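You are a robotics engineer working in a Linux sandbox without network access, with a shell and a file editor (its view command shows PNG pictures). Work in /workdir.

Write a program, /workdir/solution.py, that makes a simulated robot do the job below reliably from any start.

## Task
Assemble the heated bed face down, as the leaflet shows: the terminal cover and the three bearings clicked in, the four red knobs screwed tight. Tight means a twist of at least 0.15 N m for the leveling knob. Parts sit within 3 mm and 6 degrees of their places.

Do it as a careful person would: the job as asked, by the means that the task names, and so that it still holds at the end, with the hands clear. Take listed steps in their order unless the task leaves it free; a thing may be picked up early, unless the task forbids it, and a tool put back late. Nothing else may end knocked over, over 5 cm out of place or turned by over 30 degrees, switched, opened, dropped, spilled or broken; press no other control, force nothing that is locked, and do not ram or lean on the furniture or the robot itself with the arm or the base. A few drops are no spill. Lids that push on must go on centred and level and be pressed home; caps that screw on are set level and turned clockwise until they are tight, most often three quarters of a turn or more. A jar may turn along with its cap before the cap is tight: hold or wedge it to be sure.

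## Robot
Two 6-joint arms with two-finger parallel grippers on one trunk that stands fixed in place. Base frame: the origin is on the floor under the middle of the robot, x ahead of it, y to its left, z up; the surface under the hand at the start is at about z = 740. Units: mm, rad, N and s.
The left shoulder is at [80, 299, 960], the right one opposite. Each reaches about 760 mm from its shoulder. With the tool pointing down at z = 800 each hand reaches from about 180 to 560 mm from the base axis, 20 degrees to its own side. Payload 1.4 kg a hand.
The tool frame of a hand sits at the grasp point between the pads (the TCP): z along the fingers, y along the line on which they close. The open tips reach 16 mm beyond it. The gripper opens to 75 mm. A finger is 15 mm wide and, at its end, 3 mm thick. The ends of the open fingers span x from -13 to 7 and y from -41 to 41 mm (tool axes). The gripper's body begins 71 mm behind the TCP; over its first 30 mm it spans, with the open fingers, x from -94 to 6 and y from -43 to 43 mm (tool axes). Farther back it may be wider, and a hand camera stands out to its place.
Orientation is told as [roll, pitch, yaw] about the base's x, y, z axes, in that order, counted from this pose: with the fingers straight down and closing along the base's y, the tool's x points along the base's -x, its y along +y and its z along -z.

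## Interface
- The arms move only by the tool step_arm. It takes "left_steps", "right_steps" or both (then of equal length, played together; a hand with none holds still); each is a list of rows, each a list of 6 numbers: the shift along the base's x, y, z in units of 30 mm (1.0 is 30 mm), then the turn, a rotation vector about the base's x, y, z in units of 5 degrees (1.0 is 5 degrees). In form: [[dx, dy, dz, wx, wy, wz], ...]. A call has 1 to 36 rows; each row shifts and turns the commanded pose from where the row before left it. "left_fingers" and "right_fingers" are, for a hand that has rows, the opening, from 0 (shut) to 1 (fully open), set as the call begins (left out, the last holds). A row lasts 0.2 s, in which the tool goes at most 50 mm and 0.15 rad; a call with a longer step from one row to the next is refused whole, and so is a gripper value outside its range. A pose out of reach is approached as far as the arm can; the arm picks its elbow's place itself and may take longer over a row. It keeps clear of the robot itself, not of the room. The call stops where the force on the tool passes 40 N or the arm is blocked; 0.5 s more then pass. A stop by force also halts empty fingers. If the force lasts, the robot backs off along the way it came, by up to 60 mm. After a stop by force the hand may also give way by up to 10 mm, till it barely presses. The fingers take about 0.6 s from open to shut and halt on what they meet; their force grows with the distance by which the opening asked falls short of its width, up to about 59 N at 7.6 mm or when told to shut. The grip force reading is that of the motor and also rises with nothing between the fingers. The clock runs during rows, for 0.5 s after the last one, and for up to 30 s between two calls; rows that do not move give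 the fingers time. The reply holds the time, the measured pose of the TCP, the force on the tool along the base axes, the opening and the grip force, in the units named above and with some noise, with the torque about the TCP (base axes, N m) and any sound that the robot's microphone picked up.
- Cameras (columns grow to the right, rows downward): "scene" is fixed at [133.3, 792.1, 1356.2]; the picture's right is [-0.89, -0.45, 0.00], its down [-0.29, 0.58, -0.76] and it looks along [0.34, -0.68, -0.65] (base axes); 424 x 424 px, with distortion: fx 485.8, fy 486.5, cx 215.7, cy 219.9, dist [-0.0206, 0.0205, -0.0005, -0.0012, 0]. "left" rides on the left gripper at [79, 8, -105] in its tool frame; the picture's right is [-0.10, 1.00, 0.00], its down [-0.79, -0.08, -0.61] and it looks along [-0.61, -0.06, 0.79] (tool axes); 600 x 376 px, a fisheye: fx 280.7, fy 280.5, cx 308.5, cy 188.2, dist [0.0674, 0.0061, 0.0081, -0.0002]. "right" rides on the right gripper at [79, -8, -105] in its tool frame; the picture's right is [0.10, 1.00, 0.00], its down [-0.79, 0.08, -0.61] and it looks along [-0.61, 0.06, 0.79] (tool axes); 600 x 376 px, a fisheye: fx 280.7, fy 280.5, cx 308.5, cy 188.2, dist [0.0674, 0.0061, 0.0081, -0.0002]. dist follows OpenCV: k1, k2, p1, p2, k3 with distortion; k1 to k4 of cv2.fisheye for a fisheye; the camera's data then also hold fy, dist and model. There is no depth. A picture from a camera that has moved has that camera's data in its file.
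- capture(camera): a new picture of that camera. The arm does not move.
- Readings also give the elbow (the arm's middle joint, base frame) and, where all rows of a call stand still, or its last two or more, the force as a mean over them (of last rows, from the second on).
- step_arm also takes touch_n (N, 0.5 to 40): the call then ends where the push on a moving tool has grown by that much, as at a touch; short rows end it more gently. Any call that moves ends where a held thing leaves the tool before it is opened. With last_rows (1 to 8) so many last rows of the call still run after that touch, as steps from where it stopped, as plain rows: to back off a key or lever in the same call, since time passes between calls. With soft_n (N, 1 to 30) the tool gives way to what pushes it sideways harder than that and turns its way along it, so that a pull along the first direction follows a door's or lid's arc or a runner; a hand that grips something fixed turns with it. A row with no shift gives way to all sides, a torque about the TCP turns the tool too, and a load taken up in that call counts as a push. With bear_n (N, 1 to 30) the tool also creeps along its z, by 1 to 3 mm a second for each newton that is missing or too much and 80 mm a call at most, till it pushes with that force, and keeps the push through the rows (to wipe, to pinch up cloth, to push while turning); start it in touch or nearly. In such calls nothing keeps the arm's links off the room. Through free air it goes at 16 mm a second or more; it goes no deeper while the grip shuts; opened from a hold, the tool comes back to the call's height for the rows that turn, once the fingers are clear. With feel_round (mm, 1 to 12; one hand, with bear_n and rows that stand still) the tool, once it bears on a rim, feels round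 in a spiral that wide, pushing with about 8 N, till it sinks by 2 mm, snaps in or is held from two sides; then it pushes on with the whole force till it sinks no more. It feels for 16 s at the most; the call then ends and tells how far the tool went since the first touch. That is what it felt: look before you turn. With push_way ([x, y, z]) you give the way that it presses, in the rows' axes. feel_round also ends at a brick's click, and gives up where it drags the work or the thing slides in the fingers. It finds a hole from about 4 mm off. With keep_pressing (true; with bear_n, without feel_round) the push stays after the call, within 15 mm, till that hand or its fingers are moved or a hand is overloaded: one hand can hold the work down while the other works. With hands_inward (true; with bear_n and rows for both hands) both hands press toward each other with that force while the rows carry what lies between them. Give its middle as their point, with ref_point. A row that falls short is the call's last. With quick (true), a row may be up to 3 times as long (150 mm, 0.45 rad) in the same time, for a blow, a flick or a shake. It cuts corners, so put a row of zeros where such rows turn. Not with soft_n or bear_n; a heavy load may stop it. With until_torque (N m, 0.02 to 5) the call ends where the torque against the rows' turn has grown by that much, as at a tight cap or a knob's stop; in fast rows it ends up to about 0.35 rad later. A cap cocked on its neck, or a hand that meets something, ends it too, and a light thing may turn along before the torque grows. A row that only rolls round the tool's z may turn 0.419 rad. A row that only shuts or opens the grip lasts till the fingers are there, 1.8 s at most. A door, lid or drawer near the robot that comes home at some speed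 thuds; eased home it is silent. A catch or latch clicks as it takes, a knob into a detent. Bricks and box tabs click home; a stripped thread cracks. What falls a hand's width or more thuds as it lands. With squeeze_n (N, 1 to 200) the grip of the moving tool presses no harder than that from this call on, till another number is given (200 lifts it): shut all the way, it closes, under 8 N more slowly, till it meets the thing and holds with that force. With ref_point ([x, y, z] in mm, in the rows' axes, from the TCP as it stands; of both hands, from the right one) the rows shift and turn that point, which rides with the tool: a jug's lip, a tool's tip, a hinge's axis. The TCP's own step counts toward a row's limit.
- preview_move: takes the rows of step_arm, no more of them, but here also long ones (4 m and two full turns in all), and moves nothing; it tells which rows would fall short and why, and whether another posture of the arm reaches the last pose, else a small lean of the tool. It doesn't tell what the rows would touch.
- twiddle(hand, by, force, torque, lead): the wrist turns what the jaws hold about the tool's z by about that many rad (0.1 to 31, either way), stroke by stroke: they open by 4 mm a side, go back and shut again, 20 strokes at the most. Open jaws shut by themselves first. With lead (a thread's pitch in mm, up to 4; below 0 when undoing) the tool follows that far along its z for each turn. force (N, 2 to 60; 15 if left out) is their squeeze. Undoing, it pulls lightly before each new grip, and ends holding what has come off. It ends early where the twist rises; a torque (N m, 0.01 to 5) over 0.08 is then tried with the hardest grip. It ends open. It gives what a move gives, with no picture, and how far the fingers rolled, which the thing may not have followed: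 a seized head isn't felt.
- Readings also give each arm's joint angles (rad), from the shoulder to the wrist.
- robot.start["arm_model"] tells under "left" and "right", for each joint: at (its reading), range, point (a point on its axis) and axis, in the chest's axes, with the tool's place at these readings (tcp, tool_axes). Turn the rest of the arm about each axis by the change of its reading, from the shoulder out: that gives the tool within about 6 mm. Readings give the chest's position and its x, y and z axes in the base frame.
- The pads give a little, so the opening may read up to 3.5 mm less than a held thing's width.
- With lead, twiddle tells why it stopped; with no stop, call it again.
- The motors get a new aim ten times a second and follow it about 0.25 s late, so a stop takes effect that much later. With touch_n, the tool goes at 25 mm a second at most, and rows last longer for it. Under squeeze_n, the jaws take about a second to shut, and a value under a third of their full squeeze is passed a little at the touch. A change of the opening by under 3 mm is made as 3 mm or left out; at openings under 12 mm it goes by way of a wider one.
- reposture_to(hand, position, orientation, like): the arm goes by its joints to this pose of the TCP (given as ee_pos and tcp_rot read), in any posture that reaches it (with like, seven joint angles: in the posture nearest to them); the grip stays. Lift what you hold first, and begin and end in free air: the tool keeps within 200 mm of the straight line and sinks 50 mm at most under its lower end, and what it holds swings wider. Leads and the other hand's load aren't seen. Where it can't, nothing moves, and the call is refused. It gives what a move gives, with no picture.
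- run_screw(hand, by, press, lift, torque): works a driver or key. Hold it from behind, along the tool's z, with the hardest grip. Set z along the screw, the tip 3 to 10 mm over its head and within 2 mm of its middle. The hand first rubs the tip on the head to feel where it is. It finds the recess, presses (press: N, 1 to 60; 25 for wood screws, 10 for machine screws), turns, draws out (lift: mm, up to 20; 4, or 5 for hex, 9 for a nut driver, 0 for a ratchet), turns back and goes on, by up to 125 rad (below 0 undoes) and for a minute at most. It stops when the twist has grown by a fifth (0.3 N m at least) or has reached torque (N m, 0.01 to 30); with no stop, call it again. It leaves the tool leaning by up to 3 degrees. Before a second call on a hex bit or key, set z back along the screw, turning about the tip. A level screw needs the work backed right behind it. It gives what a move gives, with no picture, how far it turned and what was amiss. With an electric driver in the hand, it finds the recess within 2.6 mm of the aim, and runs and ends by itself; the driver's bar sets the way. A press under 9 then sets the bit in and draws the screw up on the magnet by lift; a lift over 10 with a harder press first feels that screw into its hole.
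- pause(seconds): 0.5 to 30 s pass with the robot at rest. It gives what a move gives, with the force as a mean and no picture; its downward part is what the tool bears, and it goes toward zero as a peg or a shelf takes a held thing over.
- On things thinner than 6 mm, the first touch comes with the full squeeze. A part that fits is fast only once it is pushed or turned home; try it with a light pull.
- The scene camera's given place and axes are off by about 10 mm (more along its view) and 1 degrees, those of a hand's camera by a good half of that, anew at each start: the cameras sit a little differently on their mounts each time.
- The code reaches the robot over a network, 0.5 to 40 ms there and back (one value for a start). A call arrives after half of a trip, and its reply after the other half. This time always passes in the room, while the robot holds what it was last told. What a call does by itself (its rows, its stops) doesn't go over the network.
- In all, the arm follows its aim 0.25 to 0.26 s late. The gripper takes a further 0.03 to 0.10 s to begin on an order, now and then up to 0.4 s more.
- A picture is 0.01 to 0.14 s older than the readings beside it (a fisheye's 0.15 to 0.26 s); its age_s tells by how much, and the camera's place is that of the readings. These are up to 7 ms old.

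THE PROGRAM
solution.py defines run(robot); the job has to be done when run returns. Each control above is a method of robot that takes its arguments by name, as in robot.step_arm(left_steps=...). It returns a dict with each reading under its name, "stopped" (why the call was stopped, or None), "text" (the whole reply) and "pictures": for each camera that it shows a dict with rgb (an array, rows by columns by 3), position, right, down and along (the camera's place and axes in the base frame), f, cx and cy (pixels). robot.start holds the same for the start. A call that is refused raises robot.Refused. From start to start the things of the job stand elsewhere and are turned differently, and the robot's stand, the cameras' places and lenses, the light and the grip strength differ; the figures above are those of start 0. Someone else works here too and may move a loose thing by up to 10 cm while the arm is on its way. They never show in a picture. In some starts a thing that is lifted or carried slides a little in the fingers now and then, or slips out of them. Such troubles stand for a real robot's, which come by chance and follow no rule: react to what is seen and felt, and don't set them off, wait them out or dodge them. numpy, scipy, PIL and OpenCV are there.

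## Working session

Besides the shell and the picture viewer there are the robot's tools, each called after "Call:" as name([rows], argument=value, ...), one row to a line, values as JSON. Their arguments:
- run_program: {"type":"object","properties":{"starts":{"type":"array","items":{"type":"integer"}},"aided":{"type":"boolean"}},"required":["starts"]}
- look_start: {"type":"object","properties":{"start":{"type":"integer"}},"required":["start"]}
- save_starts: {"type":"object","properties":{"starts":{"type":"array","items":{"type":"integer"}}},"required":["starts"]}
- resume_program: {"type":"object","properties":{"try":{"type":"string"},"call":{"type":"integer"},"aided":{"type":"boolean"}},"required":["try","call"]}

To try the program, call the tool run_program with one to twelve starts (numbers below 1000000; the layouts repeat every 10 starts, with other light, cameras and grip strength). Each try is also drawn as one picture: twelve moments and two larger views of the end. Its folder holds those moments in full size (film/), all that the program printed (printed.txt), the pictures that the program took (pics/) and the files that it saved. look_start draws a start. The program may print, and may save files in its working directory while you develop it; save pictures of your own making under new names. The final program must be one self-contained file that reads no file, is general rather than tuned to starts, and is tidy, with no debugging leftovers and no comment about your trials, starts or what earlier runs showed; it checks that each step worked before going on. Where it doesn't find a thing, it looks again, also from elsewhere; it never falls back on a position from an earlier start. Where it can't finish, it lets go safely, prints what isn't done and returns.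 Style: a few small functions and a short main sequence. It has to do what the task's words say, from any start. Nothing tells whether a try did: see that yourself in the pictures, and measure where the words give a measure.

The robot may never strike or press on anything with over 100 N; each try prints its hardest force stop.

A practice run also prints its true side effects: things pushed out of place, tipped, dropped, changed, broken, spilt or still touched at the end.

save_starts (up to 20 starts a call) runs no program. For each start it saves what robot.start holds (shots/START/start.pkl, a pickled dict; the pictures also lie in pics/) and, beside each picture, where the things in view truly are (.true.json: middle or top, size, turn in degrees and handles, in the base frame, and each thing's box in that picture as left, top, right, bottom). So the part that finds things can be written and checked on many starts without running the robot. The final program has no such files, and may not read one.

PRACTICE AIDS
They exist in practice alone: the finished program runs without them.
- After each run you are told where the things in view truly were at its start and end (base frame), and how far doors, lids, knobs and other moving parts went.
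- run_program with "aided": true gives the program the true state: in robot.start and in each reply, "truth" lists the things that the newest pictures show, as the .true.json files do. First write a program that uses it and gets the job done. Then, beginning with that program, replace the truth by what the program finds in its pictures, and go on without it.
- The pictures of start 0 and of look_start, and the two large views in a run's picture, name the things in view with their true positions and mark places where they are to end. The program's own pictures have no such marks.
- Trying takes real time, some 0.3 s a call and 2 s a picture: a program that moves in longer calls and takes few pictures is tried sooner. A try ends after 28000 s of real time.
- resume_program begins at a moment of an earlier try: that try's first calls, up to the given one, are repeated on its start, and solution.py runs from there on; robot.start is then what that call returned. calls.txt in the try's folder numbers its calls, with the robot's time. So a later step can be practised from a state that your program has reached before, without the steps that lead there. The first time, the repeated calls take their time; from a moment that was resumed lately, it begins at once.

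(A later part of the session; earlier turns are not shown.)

View /workdir/v/a.png

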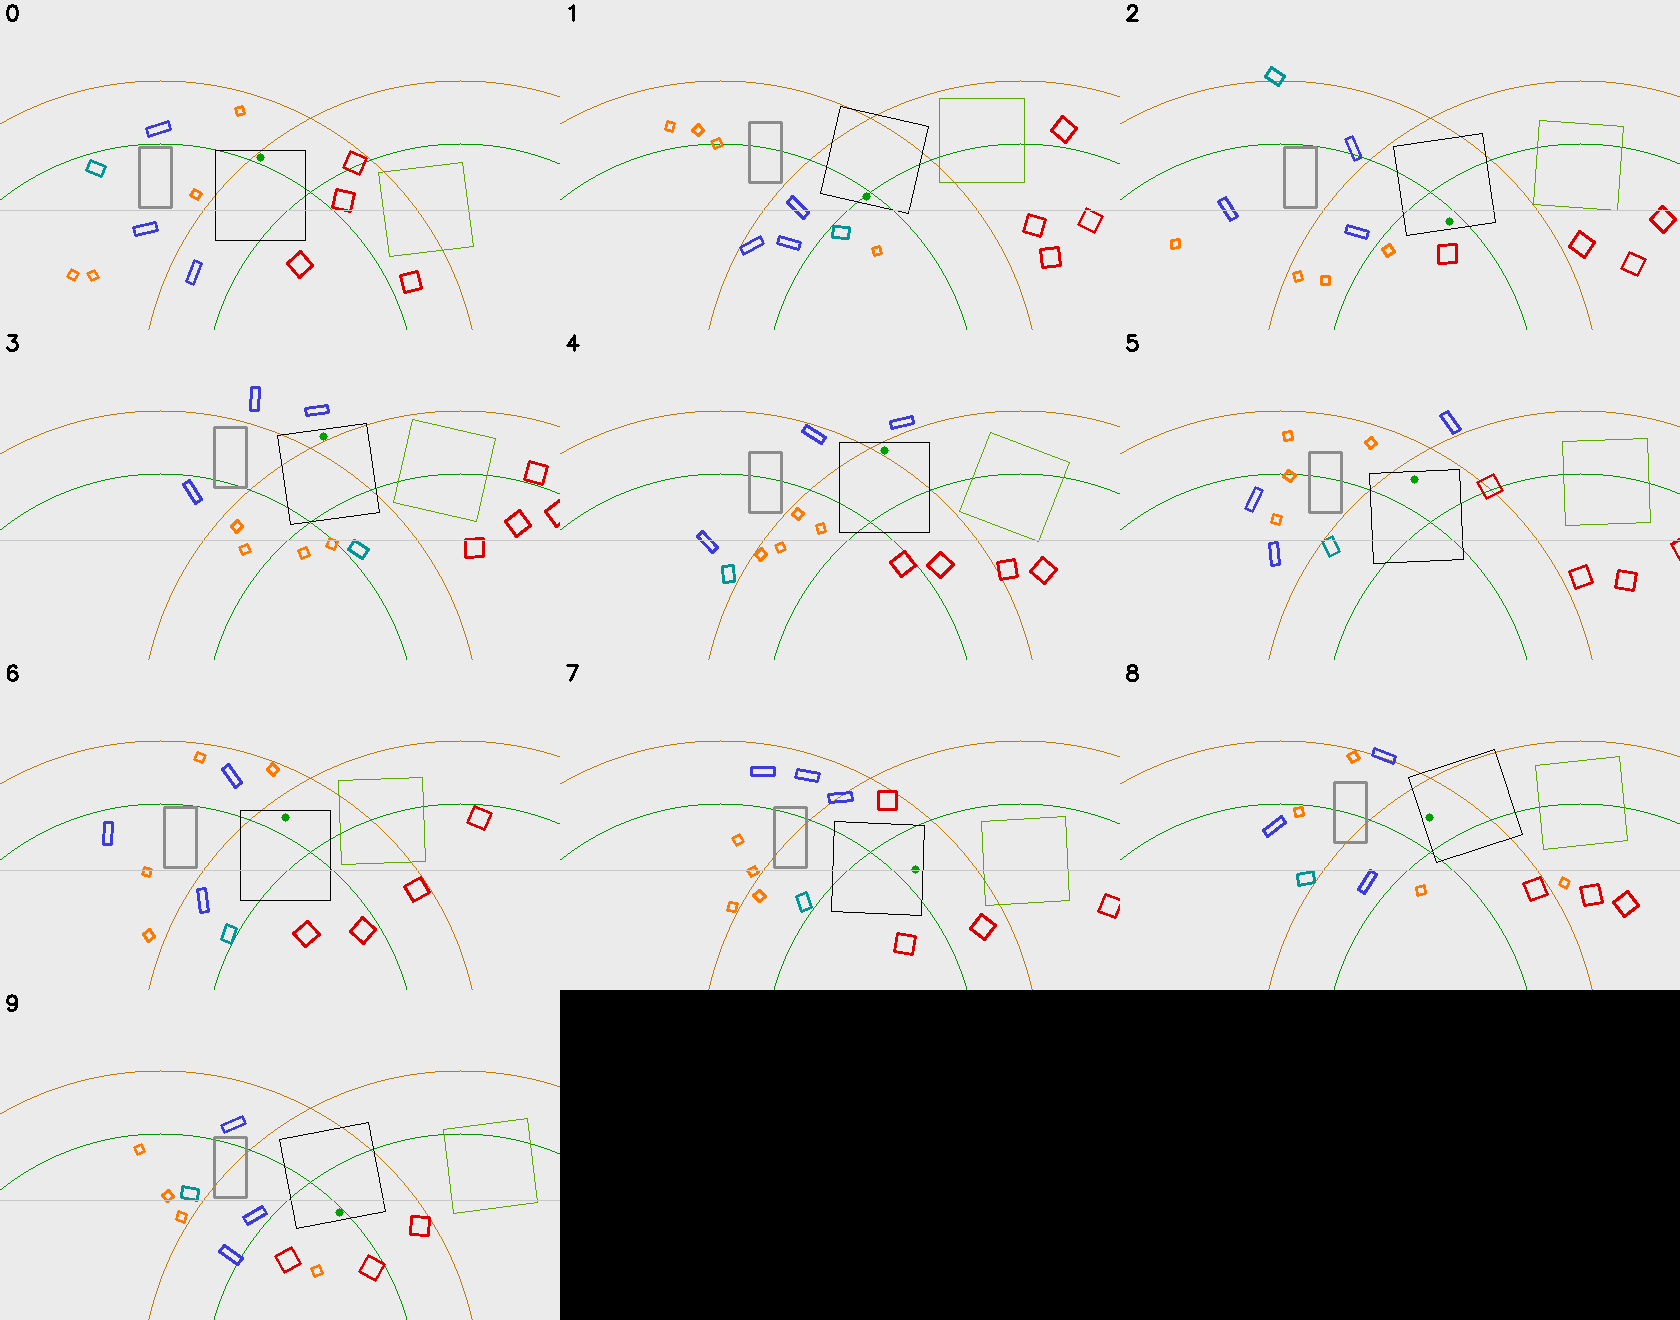

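```bash
cd /workdir; ls; wc -l p*.py rig.py harness.py dbg.py; cat p1_base.py
```

```text
__pycache__
crops.py
d_calib.py
dbg.py
dev.py
ex.py
harness.py
last.sh
lay.py
mont.py
p1_base.py
p2_vision.py
p3_things.py
p4_calib.py
p5_hands.py
pics
rig.py
runs
sh.py
shots
sol.py
solution.py
start0
t1.py
t10.py
t11.py
t12.py
t13.py
t14.py
t15.py
t16.py
t17.py
t18.py
t19.py
t2.py
t20.py
t21.py
t22.py
t23.py
t24.py
t25.py
t26.py
t27.py
t28.py
t3.py
t4.py
t5.py
t6.py
t7.py
t8.py
t9.py
v
vis.py
  275 p1_base.py
  209 p2_vision.py
  175 p3_things.py
   60 p4_calib.py
   41 p5_hands.py
  206 rig.py
   25 harness.py
   37 dbg.py
 1028 total
"""Assemble the heated bed face down, in the order of the leaflet.

Each arm is first calibrated against the bed with its hand camera. Every part is
then found by colour, measured by fitting its outline, and set by eye and feel.
Frames are 4x4 matrices in the base frame; lengths are in mm, angles in rad.
"""
import itertools

import cv2
import numpy as np
from scipy.optimize import least_squares
from scipy.spatial import ConvexHull
from scipy.spatial.transform import Rotation

TABLE = 740.0
DEG = np.pi / 180


class Trouble(Exception):
    """A step did not work."""


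# ---------------------------------------------------------------- frames

def frame(at=(0, 0, 0), turn=(0, 0, 0)):
    m = np.eye(4)
    m[:3, :3], m[:3, 3] = cv2.Rodrigues(np.array(turn, float))[0], at
    return m


def spin(axis, angle):
    return frame(turn=np.eye(3)[axis] * angle)


def lifted(m, height):
    return frame((0, 0, height)) @ m


def apply(m, points):
    return np.asarray(points, float) @ m[:3, :3].T + m[:3, 3]


def gap(a, b):
    """Shift and turn, in base axes, that lead from frame a to frame b."""
    return np.r_[b[:3, 3] - a[:3, 3], Rotation.from_matrix(b[:3, :3] @ a[:3, :3].T).as_rotvec()]


def moved(m, step):
    return frame(m[:3, 3] + step[:3], step[3:]) @ frame(-m[:3, 3]) @ m


def heading(m):
    return np.arctan2(m[1, 0], m[0, 0])


def wrap(angle, period=2 * np.pi):
    return (angle + period / 2) % period - period / 2


inv, norm = np.linalg.inv, np.linalg.norm
DOWN = spin(1, np.pi)


# ---------------------------------------------------------------- kinematics

LINKS = [(2, (0, 0, 0), 0), (1, (20, 0, 0), 0), (1, (0, 0, 264), -np.pi / 2),
         (1, (245, 0, 60), -np.pi / 2), (0, (0, 0, -74), 0), (2, (0, 0, 0), 0)]
FLANGE = frame((-44, 0, -166.3)) @ DOWN
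LOWEST = np.array([-2.4, -1.45, 0.55, -1.47, -1.47, -2.0])
HIGHEST = np.array([2.4, 1.95, 2.95, 1.47, 1.47, 2.0])
FRICTION = np.array([6, 21, 15, 13, 11, 11]) * 1e-3      # lag of a moving joint
WRIST_LAG = np.array([0, 0, 0, 0.8, 0.6, 0.6])           # in rows
BREAKAWAY = np.array([11, 26, 20, 17, 14, 12]) * 1e-3    # a pulse moves a joint from here on,
RESPONSE = np.array([0.8, 1.3, 1.3, 0.9, 0.85, 0.85])   # by this share of the rest,
JERK = np.array([2.5, 4.5, 5, 2.5, 1.5, 1.5]) * 1e-3     # with this scatter
BACKLASH = np.array([1.1, 0, 0, 0.3, 0.3, 0.3]) * 1e-3
SAG = 1 + np.array([0, 7, 4, 1.5, -6.5, 0]) * 1e-3      # true angle for each radian read
LEAN = np.array([0, -0.0143])                          # of the trunk, about x and y


def chain(base, joints):
    """Frames of the six joints and of the tool."""
    frames = [frame(base)]
    for (axis, offset, zero), angle in zip(LINKS, joints):
        frames.append(frames[-1] @ frame(offset, np.eye(3)[axis] * (angle + zero)))
    return frames[1:] + [frames[-1] @ FLANGE]


def jacobian(base, joints, point):
    frames = chain(base, joints)
    axes = np.array([m[:3, link[0]] for m, link in zip(frames, LINKS)])
    return np.vstack([np.cross(axes, [point - m[:3, 3] for m in frames[:6]]).T, axes.T])


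def inverse(tool):
    """Joint angles for a tool frame; the elbow stays straight where it is too far."""
    wrist = tool @ inv(FLANGE)
    swing = np.arctan2(wrist[1, 3], wrist[0, 3])
    wrist = spin(2, -swing) @ wrist
    pitch, lean = np.arctan2(wrist[0, 2], wrist[2, 2]), -np.arcsin(wrist[1, 2])
    roll = heading(spin(0, -lean) @ spin(1, -pitch) @ wrist)
    out, up = wrist[0, 3] - 20 + 74 * np.sin(pitch), wrist[2, 3] + 74 * np.cos(pitch)
    upper, fore = 264, np.hypot(245, 60)
    bend = np.arccos(np.clip((out ** 2 + up ** 2 - upper ** 2 - fore ** 2) / (2 * upper * fore), -1, 1))
    shoulder = np.arctan2(out, up) - np.arctan2(fore * np.sin(bend), upper + fore * np.cos(bend))
    elbow = bend + np.arctan2(60, 245)
    return np.array([swing, shoulder, elbow, pitch + np.pi - shoulder - elbow, lean, roll])


def margin(joints):
    """How far the joints are inside their range."""
    return min((joints - LOWEST).min(), (HIGHEST - joints).min())


# ---------------------------------------------------------------- the arm

class Arm:
    """One arm, steered joint by joint so that friction can be allowed for."""

    def __init__(self, robot, name):
        self.robot, self.name, self.side = robot, name, 1 if name == "left" else -1
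        self.base = np.array([60, 300.0 * self.side, 960])
        picture = robot.start["pictures"][name]
        axes = np.array([picture["right"], picture["down"], picture["along"]]).T
        given = frame(picture["position"], Rotation.from_matrix(axes).as_rotvec())
        self.mount = inv(self.read_tool(robot.start)) @ given
        self.errors = np.zeros(17)            # joint zeros, base shift and lean, camera shift and turn
        self.joints = self.aim = self.read_joints(robot.start)
        self.way, self.balance = np.zeros(6), 1
        self.take(robot.start)

    def read_tool(self, reply):
        turn = Rotation.from_euler("xyz", reply[self.name + "_tcp_rot"]).as_rotvec()
        return frame(reply[self.name + "_ee_pos"], turn) @ DOWN

    def read_joints(self, reply):
        q, tool = reply[self.name + "_joint angles"], self.read_tool(reply)
        joints = np.array([-self.side * q[0], q[1], q[3], q[4], self.side * (q[5] - np.pi / 2), self.side * q[6]])
        scale = np.array([4, 4, 4, 1500, 1500, 1500])
        jac = scale[:, None] * jacobian(self.base, joints, tool[:3, 3])
        miss = scale * gap(chain(self.base, joints)[-1], tool)
        return joints + np.linalg.solve(jac.T @ jac + np.eye(6) * 1500 ** 2, jac.T @ miss)

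    def take(self, reply):
        joints = self.read_joints(reply)
        self.went, self.joints, self.reply = joints - self.joints, joints, reply
        self.way = np.clip(self.way + self.went / 0.004, -1, 1)
        self.width = reply[self.name + "_width"]
        return reply

    def stand(self, errors):
        return frame(self.base + errors[6:9], (*LEAN + errors[9:11], 0))

    def tool(self, joints=None, way=None, errors=None):
        """Where the tool truly is at these readings."""
        joints = self.joints if joints is None else joints
        way = self.way if way is None else way
        errors = self.errors if errors is None else errors
        return self.stand(errors) @ chain((0, 0, 0), joints * SAG + errors[:6] - BACKLASH * way)[-1]

    def eye(self, errors=None):
        """The camera in the tool frame."""
        errors = self.errors if errors is None else errors
        return self.mount @ frame(errors[11:14], errors[14:])

    def solve(self, tool):
        return (inverse(inv(self.stand(self.errors)) @ tool) - self.errors[:6]) / SAG

    def play(self, aims, opening=None, **options):
        """Send the motors through these joint angles, a row or more each."""
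        rows = []
        for aim in aims:
            for count in itertools.count(1):
                tools = [chain(self.base, joints)[-1] for joints in np.linspace(self.aim, aim, count + 1)]
                steps = np.array([gap(*pair) for pair in zip(tools, tools[1:])])
                if max(norm(steps[:, :3], axis=1).max() / 48, norm(steps[:, 3:], axis=1).max() / 0.145,
                       abs(aim - self.aim).max() / count / 0.25) < (3 if options.get("quick") else 1):
                    break
            rows += (steps / np.repeat([30, 5 * DEG], 3)).tolist()
            self.aim = aim
        if opening is not None:
            options[self.name + "_fingers"] = float(np.clip(opening / 75, 0, 1))
        before = self.joints
        for first in range(0, len(rows), 36):
            reply = self.take(self.robot.step_arm(**{self.name + "_steps": rows[first:first + 36]}, **options))
            if any("out of reach" in key for key in reply):
                self.rest()
                raise Trouble("the %s arm fell short of a pose" % self.name)
            if reply["stopped"]:
                self.rest()
                break
        self.went = self.joints - before
        return reply

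    def rest(self):
        """Tell the motors to stay where they are."""
        self.aim = self.joints
        try:
            self.take(self.robot.reposture_to(hand=self.name, position=self.reply[self.name + "_ee_pos"],
                                              orientation=self.reply[self.name + "_tcp_rot"]))
        except self.robot.Refused:
            pass

    def follow(self, path, opening=None, **options):
        """Go through these joint angles, leading each joint by its friction and lag."""
        path = np.array([self.joints, *path, path[-1], path[-1]])
        ahead = np.diff(path, axis=0)
        going = abs(path - path[0]).max(0) > 0.002
        way, aims = np.zeros(6), []
        for k in range(len(ahead) - 1):
            way = np.where(going & (abs(ahead[k]) > 1e-4), np.sign(ahead[k]), way)
            aims.append(path[k + 1] + FRICTION * way + WRIST_LAG * ahead[k + 1])
        return self.play(aims + [aims[-1], path[-1]], opening, **options)

    def learn(self):
        """After a move through free air, allow for the droop that it has left."""
        self.aim = self.aim - 0.3 * (abs(self.went) > 0.002) * np.clip(self.aim - self.joints, -0.03, 0.03)

    def nudge(self, step):
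        """Shift joints a little by a short pulse, and leave them at rest."""
        goal = self.joints + step
        pulse = self.joints + np.sign(step) * BREAKAWAY + step / RESPONSE
        self.play([pulse, pulse, goal])
        self.aim = self.aim - 0.002 * np.sign(step) * (self.went * step < 0.3 * step ** 2)

    def line(self, tool, pace=15, opening=None, free=True):
        """Go straight to a tool frame, by about pace mm a row."""
        here = self.tool(way=0)
        step = gap(here, tool)
        count = int(max(norm(step[:3]), norm(step[3:]) * 300) / pace) + 1
        path = [self.solve(moved(here, step * k / count)) for k in range(1, count + 1)]
        self.follow(path, opening)
        if free:
            self.learn()

    def travel(self, tool, height=110, opening=None):
        """Go to a tool frame by the joints, with the grasp point at least this far over the table."""
        here = self.tool(way=0)
        up, over = (lifted(m, max(TABLE + height - m[2, 3], 0)) for m in (here, tool))
        path = []
        for start, end, pace in ((here, up, 0.06), (up, over, 0.1), (over, tool, 0.06)):
            start, end = self.solve(start), self.solve(end)
            for joints in np.linspace(start, end, int(abs(end - start).max() / pace) + 2)[1:]:
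                sag = min(self.tool(start)[2, 3], self.tool(end)[2, 3]) - self.tool(joints)[2, 3]
                path.append(self.solve(lifted(self.tool(joints, 0), sag)) if sag > 2 else joints)
        self.follow(path, opening)
        self.learn()

    def settle(self, tool, point=(0, 0, 0), within=0.5, lever=50, rise=1.0):
        """Creep to a tool frame, judged at a point of the tool, with as few joints as will do."""
        weight, goal = np.array([1, 1, rise, lever, lever, lever]), tool @ frame(point)
        for _ in range(12):
            here = self.tool() @ frame(point)
            miss = weight * gap(here, goal)
            if norm(miss) < within:
                break
            jac = weight[:, None] * jacobian(self.base, self.joints, here[:3, 3])
            step = fewest_joints(jac, miss)
            if not step.any():
                break
            self.nudge(step + 0.5 * np.sign(step) * BACKLASH * (1 - np.sign(step) * self.way))
        return norm(weight * gap(self.tool() @ frame(point), goal))


def fewest_joints(jac, miss):
    """The joint step that leaves the least miss, given that each joint moved adds its scatter."""
    best, least = np.zeros(6), miss @ miss
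    for use in map(np.array, itertools.product((False, True), repeat=6)):
        part = jac[:, use]
        step = np.linalg.solve(part.T @ part + np.eye(use.sum()) * 200, part.T @ miss)
        cost = norm(part @ step - miss) ** 2 + 0.4 * norm(part * JERK[use]) ** 2
        if cost < least:
            best, least = np.zeros(6), cost
            best[use] = step
    return best
```

```bash
cd /workdir; cat p2_vision.py p3_things.py
```

```text
# ---------------------------------------------------------------- pictures

FINGER = np.array([(5, 0, 16), (5, 3.5, 16), (-3, 0, 16), (-13, 0, 0), (7, 8, -15), (7, 22, -42),
                   (7, 24, -62), (7, 0, -62), (-60, 0, -62)], float)
TIPS = np.array([(4.1, -40.45, 16), (4.1, 40.45, 16)])
WOOD = np.array([195, 155, 107])
TINTS = {"dull": (-1, 0, 1), "rough": (-1, 0, 1), "line": (0, 0, 1), "red": (1, -1.3, 0),
         "brass": (0, 1, 0), "dark": (0, -1, 0), "teal": (-1, 1, 0), "lime": (-0.5, 1, -0.5)}


class View:
    """A picture of a hand camera, with the arm's state when it was taken."""

    def __init__(self, arm):
        picture = arm.robot.capture(camera=arm.name)["pictures"][arm.name]
        self.rgb = picture["rgb"].astype(np.float32)
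        self.focal = np.array([picture["f"], picture["fy"]])
        self.centre, self.dist = np.array([picture["cx"], picture["cy"]]), picture["dist"]
        self.arm, self.joints, self.way, self.width = arm, arm.joints, arm.way, arm.width
        self.refresh()
        red, green, blue = self.rgb[::4, ::4].reshape(-1, 3).T
        wood = (red > 110) & (red < 250) & (green > 0.68 * red) & (green < 0.95 * red) & (blue < 0.8 * green)
        if wood.mean() > 0.05:
            arm.balance = np.float32(WOOD / np.median([red[wood], green[wood], blue[wood]], axis=1))
        self.rgb *= arm.balance

    def refresh(self):
        """Place the camera by the arm's calibration, and mark what the gripper hides."""
        self.tool = self.arm.tool(self.joints, self.way)
        self.camera = self.tool @ self.arm.eye()
        hidden = np.zeros(self.rgb.shape[:2], np.uint8)
        for side in (-1, 1):
            finger = (FINGER + (0, self.width / 2, 0)) * (1, side, 1)
            corners = self.project(apply(inv(self.arm.eye()), finger))
            cv2.fillConvexPoly(hidden, cv2.convexHull(corners.round().astype(np.int32)), 1)
        hidden[int(corners[6, 1]) + 8:, 100:520] = 1
        self.hidden = cv2.dilate(hidden, np.ones((7, 7), np.uint8))
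        self.hidden[[0, 1, 2, -3, -2, -1]] = self.hidden[:, [0, 1, 2, -3, -2, -1]] = 1

    def hide(self, place, bodies):
        """Mark what these convex bodies cover."""
        seen, covered = inv(self.camera) @ place, np.zeros_like(self.hidden)
        for corners in bodies:
            start, end = silhouette(corners, inv(seen)[:3, 3]).transpose(1, 0, 2)
            rim = self.project(apply(seen, np.linspace(start, end, 6, axis=1).reshape(-1, 3)))
            cv2.fillPoly(covered, [rim.round().astype(np.int32)], 1)
        self.hidden |= cv2.dilate(covered, np.ones((9, 9), np.uint8))

    def bend(self, angle):
        return angle * np.polyval([*self.dist[::-1], 1], angle ** 2)

    def project(self, points):
        """Pixels of points in the camera's frame."""
        radius = norm(points[..., :2], axis=-1, keepdims=True) + 1e-9
        return self.focal * points[..., :2] / radius * self.bend(np.arctan2(radius, points[..., 2:])) + self.centre

    def pixels(self, points):
        return self.project(apply(inv(self.camera), points))

    def on_plane(self, pixels, height):
        """Where the lines of sight through these pixels cross a level plane."""
        flat = (np.asarray(pixels, float) - self.centre) / self.focal
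        radius = norm(flat, axis=-1, keepdims=True) + 1e-9
        angles = np.linspace(0, 1.4, 500)
        angle = np.interp(radius, self.bend(angles), angles)
        rays = np.concatenate([flat / radius * np.sin(angle), np.cos(angle)], -1) @ self.camera[:3, :3].T
        return self.camera[:3, 3] + rays * (height - self.camera[2, 3]) / np.minimum(rays[..., 2:], -1e-3)

    def colours(self, pixels):
        return sample(self.rgb, pixels)

    def free(self, pixels):
        return sample(self.hidden.astype(np.float32), pixels) < 0.01


def sample(image, pixels):
    spots = np.asarray(pixels, np.float32).reshape(-1, 2)
    padded = np.resize(spots, (len(spots) // 512 + 1, 512, 2))
    values = cv2.remap(image, padded, None, cv2.INTER_LINEAR, borderMode=cv2.BORDER_REPLICATE)
    return values.reshape(-1, *image.shape[2:])[:len(spots)].reshape(*np.shape(pixels)[:-1], *image.shape[2:])


def is_wood(rgb):
    red, green, blue = np.moveaxis(rgb, -1, 0)
    return (red > 75) & (red - blue > 0.27 * red) & (green > 0.64 * red) & (green < 0.95 * red)


def fingertips(views):
    """Pixels of the two open fingertips: the places that are dark in all these views."""
    red, tips = np.sort([view.rgb[120:205, :, 0] for view in views], axis=0)[-2], []
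    for column in (228, 382):
        window = red[:, column - 28:column + 28]
        dark = np.percentile(window, 3)
        cover = np.clip((200 - window) / (200 - dark) * 1.6 - 0.3, 0, 1)
        width = cover.sum(1)
        row = len(width) - int(np.argmax(width[::-1] <= 3))
        if not 5 < row < 75:
            return None
        below = cover[row + 1:row + 4].sum(0)
        tips.append((column - 28 + below @ np.arange(56) / below.sum(),
                     120 + row - (width[row] - 3) / (width[row] - width[row - 1])))
    return np.array(tips)


# ---------------------------------------------------------------- outlines
# An outline is a list of (segments, tint). Seen from the camera, each segment has
# the side that is stronger in that tint on its left; a "line" is a thin white line.

def ring(radius, height, count=24, at=(0, 0)):
    angles = np.arange(count) * 2 * np.pi / count
    return np.c_[at[0] + radius * np.cos(angles), at[1] + radius * np.sin(angles), np.full(count, height)]


def cylinder(radius, low, high, count=24, at=(0, 0)):
    return np.vstack([ring(radius, low, count, at), ring(radius, high, count, at)])


def block(length, width, low, high, at=(0, 0)):
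    return np.array(list(itertools.product((at[0] - length / 2, at[0] + length / 2),
                                           (at[1] - width / 2, at[1] + width / 2), (low, high))), float)


def loop(corners):
    return np.stack([corners, np.roll(corners, -1, 0)], 1)


def silhouette(corners, eye):
    """The rim of a convex body."""
    along = corners.mean(0) - eye
    right = np.cross(along, (0.3, 0.1, 1))
    axes = np.array([right / norm(right), np.cross(right, along) / norm(right) / norm(along)])
    flat = (corners - eye) @ axes.T / ((corners - eye) @ along)[:, None]
    return loop(corners[ConvexHull(flat).vertices])


def plate(corners, thickness, eye):
    """The rim of a flat plate: its lower edge where its side is in view, else its upper edge."""
    segments = loop(np.c_[corners, np.full(len(corners), thickness)])
    outward = np.cross(segments[:, 1] - segments[:, 0], (0, 0, 1))
    segments[((eye - segments[:, 0]) * outward).sum(1) > 0, :, 2] = 0
    return segments


def edge_points(view, seen, segments, spacing):
    """Points along segments, and their pixels and outward normals; seen is the thing in the camera."""
    ends = view.project(apply(seen, segments))
    reach = np.r_[0, np.cumsum(np.minimum(norm(ends[:, 1] - ends[:, 0], axis=1), 300) + 1e-6)]
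    place = np.interp(np.arange(spacing / 2, reach[-1], spacing), reach, np.arange(len(reach)))
    start, run = segments[place.astype(int), 0], np.diff(segments, axis=1)[place.astype(int), 0]
    points = start + run * (place % 1)[:, None]
    pixels = view.project(apply(seen, points))
    ahead = view.project(apply(seen, points + run * 0.01)) - pixels
    return points, pixels, ahead[:, ::-1] * (-1, 1) / (norm(ahead, axis=1, keepdims=True) + 1e-12)


def find_edges(view, pixels, normals, tint, reach):
    """How far along its normal each edge lies, and how strong it is."""
    steps = np.arange(-reach - 2, reach + 2.01, 0.5)
    spots = pixels[:, None] + steps[:, None] * normals[:, None]
    across = normals[:, None, ::-1] * (1, -1)
    profile = sum(view.colours(spots + k * across) for k in (-1, 0, 1)) @ TINTS[tint] / 3
    if tint == "line":
        strength = 2 * (profile[:, 3:-3] - np.maximum(profile[:, :-6], profile[:, 6:]))
    else:
        strength = profile[:, 1:-5] - profile[:, 5:-1]
    strength = strength * view.free(spots[:, 3:-3])
    steps, rows = steps[3:-3], np.arange(len(pixels))
    best = np.argmax((strength * (1 - 0.3 * (steps / (reach + 0.5)) ** 2))[:, 1:-1], 1) + 1
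    before, peak, after = (strength[rows, best + k] for k in (-1, 0, 1))
    fine = np.clip(0.5 * (before - after) / np.minimum(before - 2 * peak + after, -1e-6), -1, 1)
    return steps[best] + 0.5 * fine, peak * ((before != 0) & (after != 0))


def fit(view, outline, guess, spread, reach):
    """Fit an outline to a picture, from a guess that is good to spread (in the thing's own axes).

    Returns the thing's frame and the share of its visible outline that was found.
    """
    start, shift, share = inv(view.camera) @ guess, np.zeros(6), 0
    spread, probe = np.array(spread, float), np.repeat([0.1, 0.001], 3)
    reaches = [reach * 0.7 ** k for k in range(12) if reach * 0.7 ** k > 2.2] + [2, 2, 2]
    for reach in np.ceil(reaches):
        seen, found, visible = start @ frame(shift[:3], shift[3:]), [], 0
        for segments, tint in outline(inv(seen)[:3, 3]):
            if not len(segments) or tint == ("rough" if reach < 3 else "line"):
                continue
            points, pixels, normals = edge_points(view, seen, segments, 2 if reach < 4 else 4)
            free = view.free(pixels)
            if free.any():
                offset, strength = find_edges(view, pixels[free], normals[free], tint, reach)
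                found.append(np.c_[points[free], pixels[free] + offset[:, None] * normals[free],
                                   normals[free]][strength > 16])
                visible += free.sum()
        found = np.vstack(found + [np.zeros((0, 7))])
        if len(found) < 8:
            return guess, 0

        def misses(x):
            pixels = view.project(apply(start @ frame(x[:3], x[3:]), found[:, :3]))
            return ((pixels - found[:, 3:5]) * found[:, 5:]).sum(1)

        for scale in (reach / 2, reach / 3, reach / 5):
            miss = misses(shift)
            jac = np.array([misses(shift + step) - miss for step in np.diag(probe)]).T / probe
            weight = 1 / (1 + (miss / scale) ** 2) / max(reach / 2, 1) ** 2
            shift -= np.linalg.solve(jac.T * weight @ jac + np.diag(spread ** -2.0),
                                     jac.T * weight @ miss + shift / spread ** 2)
        share = (abs(misses(shift)) < 0.9).sum() / max(visible, 20)
    return guess @ frame(shift[:3], shift[3:]), share
# ---------------------------------------------------------------- the things
# Each thing's frame lies in the middle of its underside, as it stands on the table.

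CORNERS = np.array([(1, 1), (-1, 1), (-1, -1), (1, -1)], float)
SCREWS, SCREW_TOP, BED_TOP = 75.33 * CORNERS, 46.0, 4.0
TERMINAL, HOLDERS, PLATE_TOP = (0, 75), [(-28.2, 36), (28.2, 36), (0, -36)], 2.5
ON_TABLE = (15, 15, 1, 0.005, 0.005, 0.3)


def level(x, y, yaw=0.0, height=0.0):
    return frame((x, y, TABLE + height), (0, 0, yaw))


def bed_outline(eye):
    """The rim (whose sides mirror the table) for a first fit, and the white line near it for the last."""
    rim, line = plate(90 * CORNERS, BED_TOP, eye), loop(np.c_[86.55 * CORNERS, np.full(4, BED_TOP)])
    rim[rim[:, 0, 2] == 0, :, 2] = 2
    return [(rim, "rough"), (line + 0.03 * (line[:, ::-1] - line), "line")]


def carriage_rim():
    """The plate and its four round-ended arms."""
    angles = np.linspace(-40.4, 139.6, 9) * DEG
    quarter = np.vstack([(56, 38.15), SCREWS[0] + 9.25 * np.c_[np.cos(angles), np.sin(angles)], (41.5, 50.05)])
    return np.vstack([quarter, quarter[::-1] * (-1, 1), -quarter, quarter[::-1] * (1, -1)])


def carriage_outline(eye):
    return [(plate(carriage_rim(), PLATE_TOP, eye), "dull")]


def solid(corners, tint):
    return lambda eye: [(silhouette(corners, eye), tint)]


def knob_outline(eye):
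    """The scalloped rim, low where it faces the eye and high where it doesn't, and the brass nut."""
    rim = ring(1, 0, 72)
    rim = loop(rim * (18.05 - abs(np.sin(np.arange(72) * np.pi / 6)))[:, None])
    middle = rim.mean(1)[:, :2]
    facing = ((eye[:2] - middle) * middle).sum(1) / norm(middle, axis=1) / norm(eye[:2] - middle, axis=1)
    rim[..., 2] = np.where(facing > 0, 2.2, 12.6)[:, None]
    return [(rim[abs(facing) > 0.3], "red"), (loop(ring(3.85, 12.55)), "brass")]


def bearing_outline(eye):
    """The band of the steel that doesn't mirror the table, and the dark end if it is in view."""
    angles, sight = np.arange(0, 360, 3) * DEG, ((0, 0, 7.5) - eye) / norm((0, 0, 7.5) - eye)
    facing = sight[1] * np.cos(angles) + sight[2] * np.sin(angles)
    sky = angles[(facing < 0) & (sight[2] > 2 * facing * np.sin(angles))]
    band = silhouette(np.array([(x, 7.5 * np.cos(angle), 7.5 + 7.5 * np.sin(angle)) for x in (-22.5, 22.5)
                                for angle in np.linspace(sky[0], sky[-1], 7)]), eye)
    if abs(eye[0]) < 22.5 + 0.25 * norm(eye):
        return [(band, "dull")]
    end = ring(6.5, 22.5 * np.sign(eye[0]))[:, [2, 0, 1]] + (0, 0, 7.5)
    return [(band[(band[..., 0] * eye[0] < 0).any(1)], "dull"), (silhouette(end, eye), "dark")]


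BODIES = {"cover": block(31.6, 21.6, 0, 13.45), "spacer": cylinder(7.96, 0.3, 17.65), "knob": cylinder(17.5, 2.2, 12.6),
          "bearing": cylinder(7.5, -22.5, 22.5)[:, [2, 0, 1]] + (0, 0, 7.5)}
SHAPES = {kind: [corners] for kind, corners in BODIES.items()}
SHAPES["carriage"] = [block(112, 100, 0, PLATE_TOP), block(104, 94, 0, 21)] + [
    np.vstack([cylinder(9.25, 0, PLATE_TOP, 12, screw * share) for share in (0.55, 1)]) for screw in SCREWS]
OUTLINES = {"cover": solid(BODIES["cover"], "teal"), "spacer": solid(BODIES["spacer"], "red"),
            "knob": knob_outline, "bearing": bearing_outline,
            "carriage": carriage_outline, "bed": bed_outline}


# ---------------------------------------------------------------- finding them

def colour_masks(rgb):
    red, green, blue = np.moveaxis(rgb, -1, 0)
    reddish, greenish = red - 1.6 * green > 12, green - red > 25
    return {"knob": reddish & (green < 0.29 * red), "spacer": reddish & (green >= 0.29 * red),
            "cover": greenish & (blue > 0.72 * green), "terminal": greenish & (blue < 0.72 * green) & (red < 0.55 * green),
            "carriage": (green > red + 10) & (red > 0.55 * green) & (blue < 0.5 * green),
            "bearing": (red - blue < 0.25 * red) & (abs(green - red) < 25)}


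def blobs(view, kind):
    """Patches of the kind's colour that lie on the table: their points at half the thing's height."""
    mask = (colour_masks(view.rgb)[kind] & (view.hidden == 0)).astype(np.uint8)
    mask = cv2.morphologyEx(cv2.morphologyEx(mask, cv2.MORPH_CLOSE, np.ones((3, 3))), cv2.MORPH_OPEN, np.ones((2, 2)))
    count, labels, stats, _ = cv2.connectedComponentsWithStats(mask)
    wood, found = is_wood(view.rgb), []
    for label in range(1, count):
        if 15 < stats[label, cv2.CC_STAT_AREA] < 9000:
            blob = (labels == label).astype(np.uint8)
            around = (cv2.dilate(blob, np.ones((11, 11))) > cv2.dilate(blob, np.ones((5, 5))))
            points = view.on_plane(np.argwhere(blob)[:, ::-1], TABLE + 8)
            distance = norm(points.mean(0) - view.camera[:3, 3])
            size = np.sqrt(len(points)) * distance / view.focal[0]
            if distance < 750 and view.hidden[around].mean() < 0.15:
                found.append((points, size, wood[around].mean()))
    return found


SIZES = {"cover": (17, 36), "spacer": (11, 27), "knob": (20, 45), "bearing": (13, 34)}


def sight(view, kind):
    """Frames of the loose things of a kind that a picture shows, each with how well it fits."""
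    found = []
    for points, size, wood in blobs(view, kind):
        if SIZES[kind][0] < size < SIZES[kind][1] and wood > 0.4:
            x, y, _ = points.mean(0)
            yaws = np.arange(0, 180, 30) * DEG if kind in ("cover", "bearing") else [0]
            reach = np.clip(1200 / norm(points.mean(0) - view.camera[:3, 3]), 3, 8)
            fits = [fit(view, OUTLINES[kind], level(x, y, yaw), ON_TABLE, reach) for yaw in yaws]
            found.append(max(fits, key=lambda pair: pair[1]))
    return [pair for pair in found if pair[1] > 0.6]


def sight_carriage(view):
    """The carriage, from its lime holders and the outline of its plate."""
    lime = [points for points, size, _ in blobs(view, "carriage") if size > 10]
    fits = [(None, 0)]
    for points in sorted(lime, key=len)[-2:]:
        near = np.vstack([other for other in lime if norm(other.mean(0) - points.mean(0)) < 90])
        x, y, _ = (near.min(0) + near.max(0)) / 2
        fits += [fit(view, carriage_outline, level(x, y, yaw), ON_TABLE, 14) for yaw in np.arange(0, 90, 15) * DEG]
    place, share = max(fits, key=lambda pair: pair[1])
    if share < 0.5:
        return []
    holders = np.array([(x, y, 8) for x, y in HOLDERS])
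    lime = [(view.colours(view.pixels(apply(place @ spin(2, k * np.pi / 2), holders))) @ TINTS["lime"]).sum()
            for k in range(4)]
    return [(place @ spin(2, np.argmax(lime) * np.pi / 2), share)]


def sight_bed(view):
    """The bed: a square that isn't wood with wood all round it, and the terminal on one side."""
    grid = np.stack(np.meshgrid(np.arange(150, 900, 5.0), np.arange(-600, 600, 5.0), [TABLE], indexing="ij"), -1)[:, :, 0]
    pixels = view.pixels(grid)
    free = view.free(pixels).astype(np.float32)
    wood = is_wood(view.colours(pixels)) * free
    best = (0, None)
    for yaw in np.arange(0, 90, 10) * DEG:
        spots = np.stack(np.meshgrid(*[np.arange(-170, 171, 5.0)] * 2, indexing="ij"), -1) @ spin(2, yaw)[:2, :2]
        inside, border = (np.float32(part / part.sum()) for part in
                          (abs(spots).max(-1) < 85, abs(abs(spots).max(-1) - 107) < 12))
        score = cv2.filter2D(free - wood, -1, inside) + cv2.filter2D(wood, -1, border)
        x, y, _ = grid[np.unravel_index(score.argmax(), score.shape)]
        best = max(best, (score.max(), level(x, y, yaw)), key=lambda pair: pair[0])
    if best[0] < 1.35:
        return []
    place, share = fit(view, bed_outline, best[1], (20, 20, 20, 0.06, 0.06, 0.15), 12)
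    top = block(12, 6, 10, 10, TERMINAL)
    green = [(view.colours(view.pixels(apply(place @ spin(2, k * np.pi / 2), top))) @ TINTS["teal"]).mean() for k in range(4)]
    return [(place @ spin(2, np.argmax(green) * np.pi / 2), share)] if share > 0.5 and max(green) > 20 else []


def survey(arm):
    """Pictures of the arm's half of the table."""
    views = []
    for swing, tilt, out, up in ((22, 0, 280, 200), (20, 10, 430, 200), (-10, 14, 470, 200),
                                 (-36, 14, 470, 200), (-42, 0, 300, 200), (-10, 0, 270, 200)):
        tool = frame(arm.base * (1, 1, 0)) @ spin(2, swing * DEG * arm.side) @ frame((out, 0, TABLE + up))
        arm.travel(tool @ spin(1, -tilt * DEG) @ DOWN, opening=75)
        views.append(View(arm))
    return views


def gather(views, kind):
    """The things of a kind that these pictures show, the surest first."""
    seen = [(place, share * 400 / norm(place[:3, 3] - view.camera[:3, 3])) for view in views
            for place, share in (sight_carriage(view) if kind == "carriage" else sight(view, kind))]
    things = []
    for place, weight in sorted(seen, key=lambda pair: -pair[1]):
        same = [thing for thing in things if norm(thing[0][:2, 3] - place[:2, 3]) < 14]
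        if same:
            same[0][1] += weight
        else:
            things.append([place, weight])
    return sorted(things, key=lambda thing: -thing[1])
```

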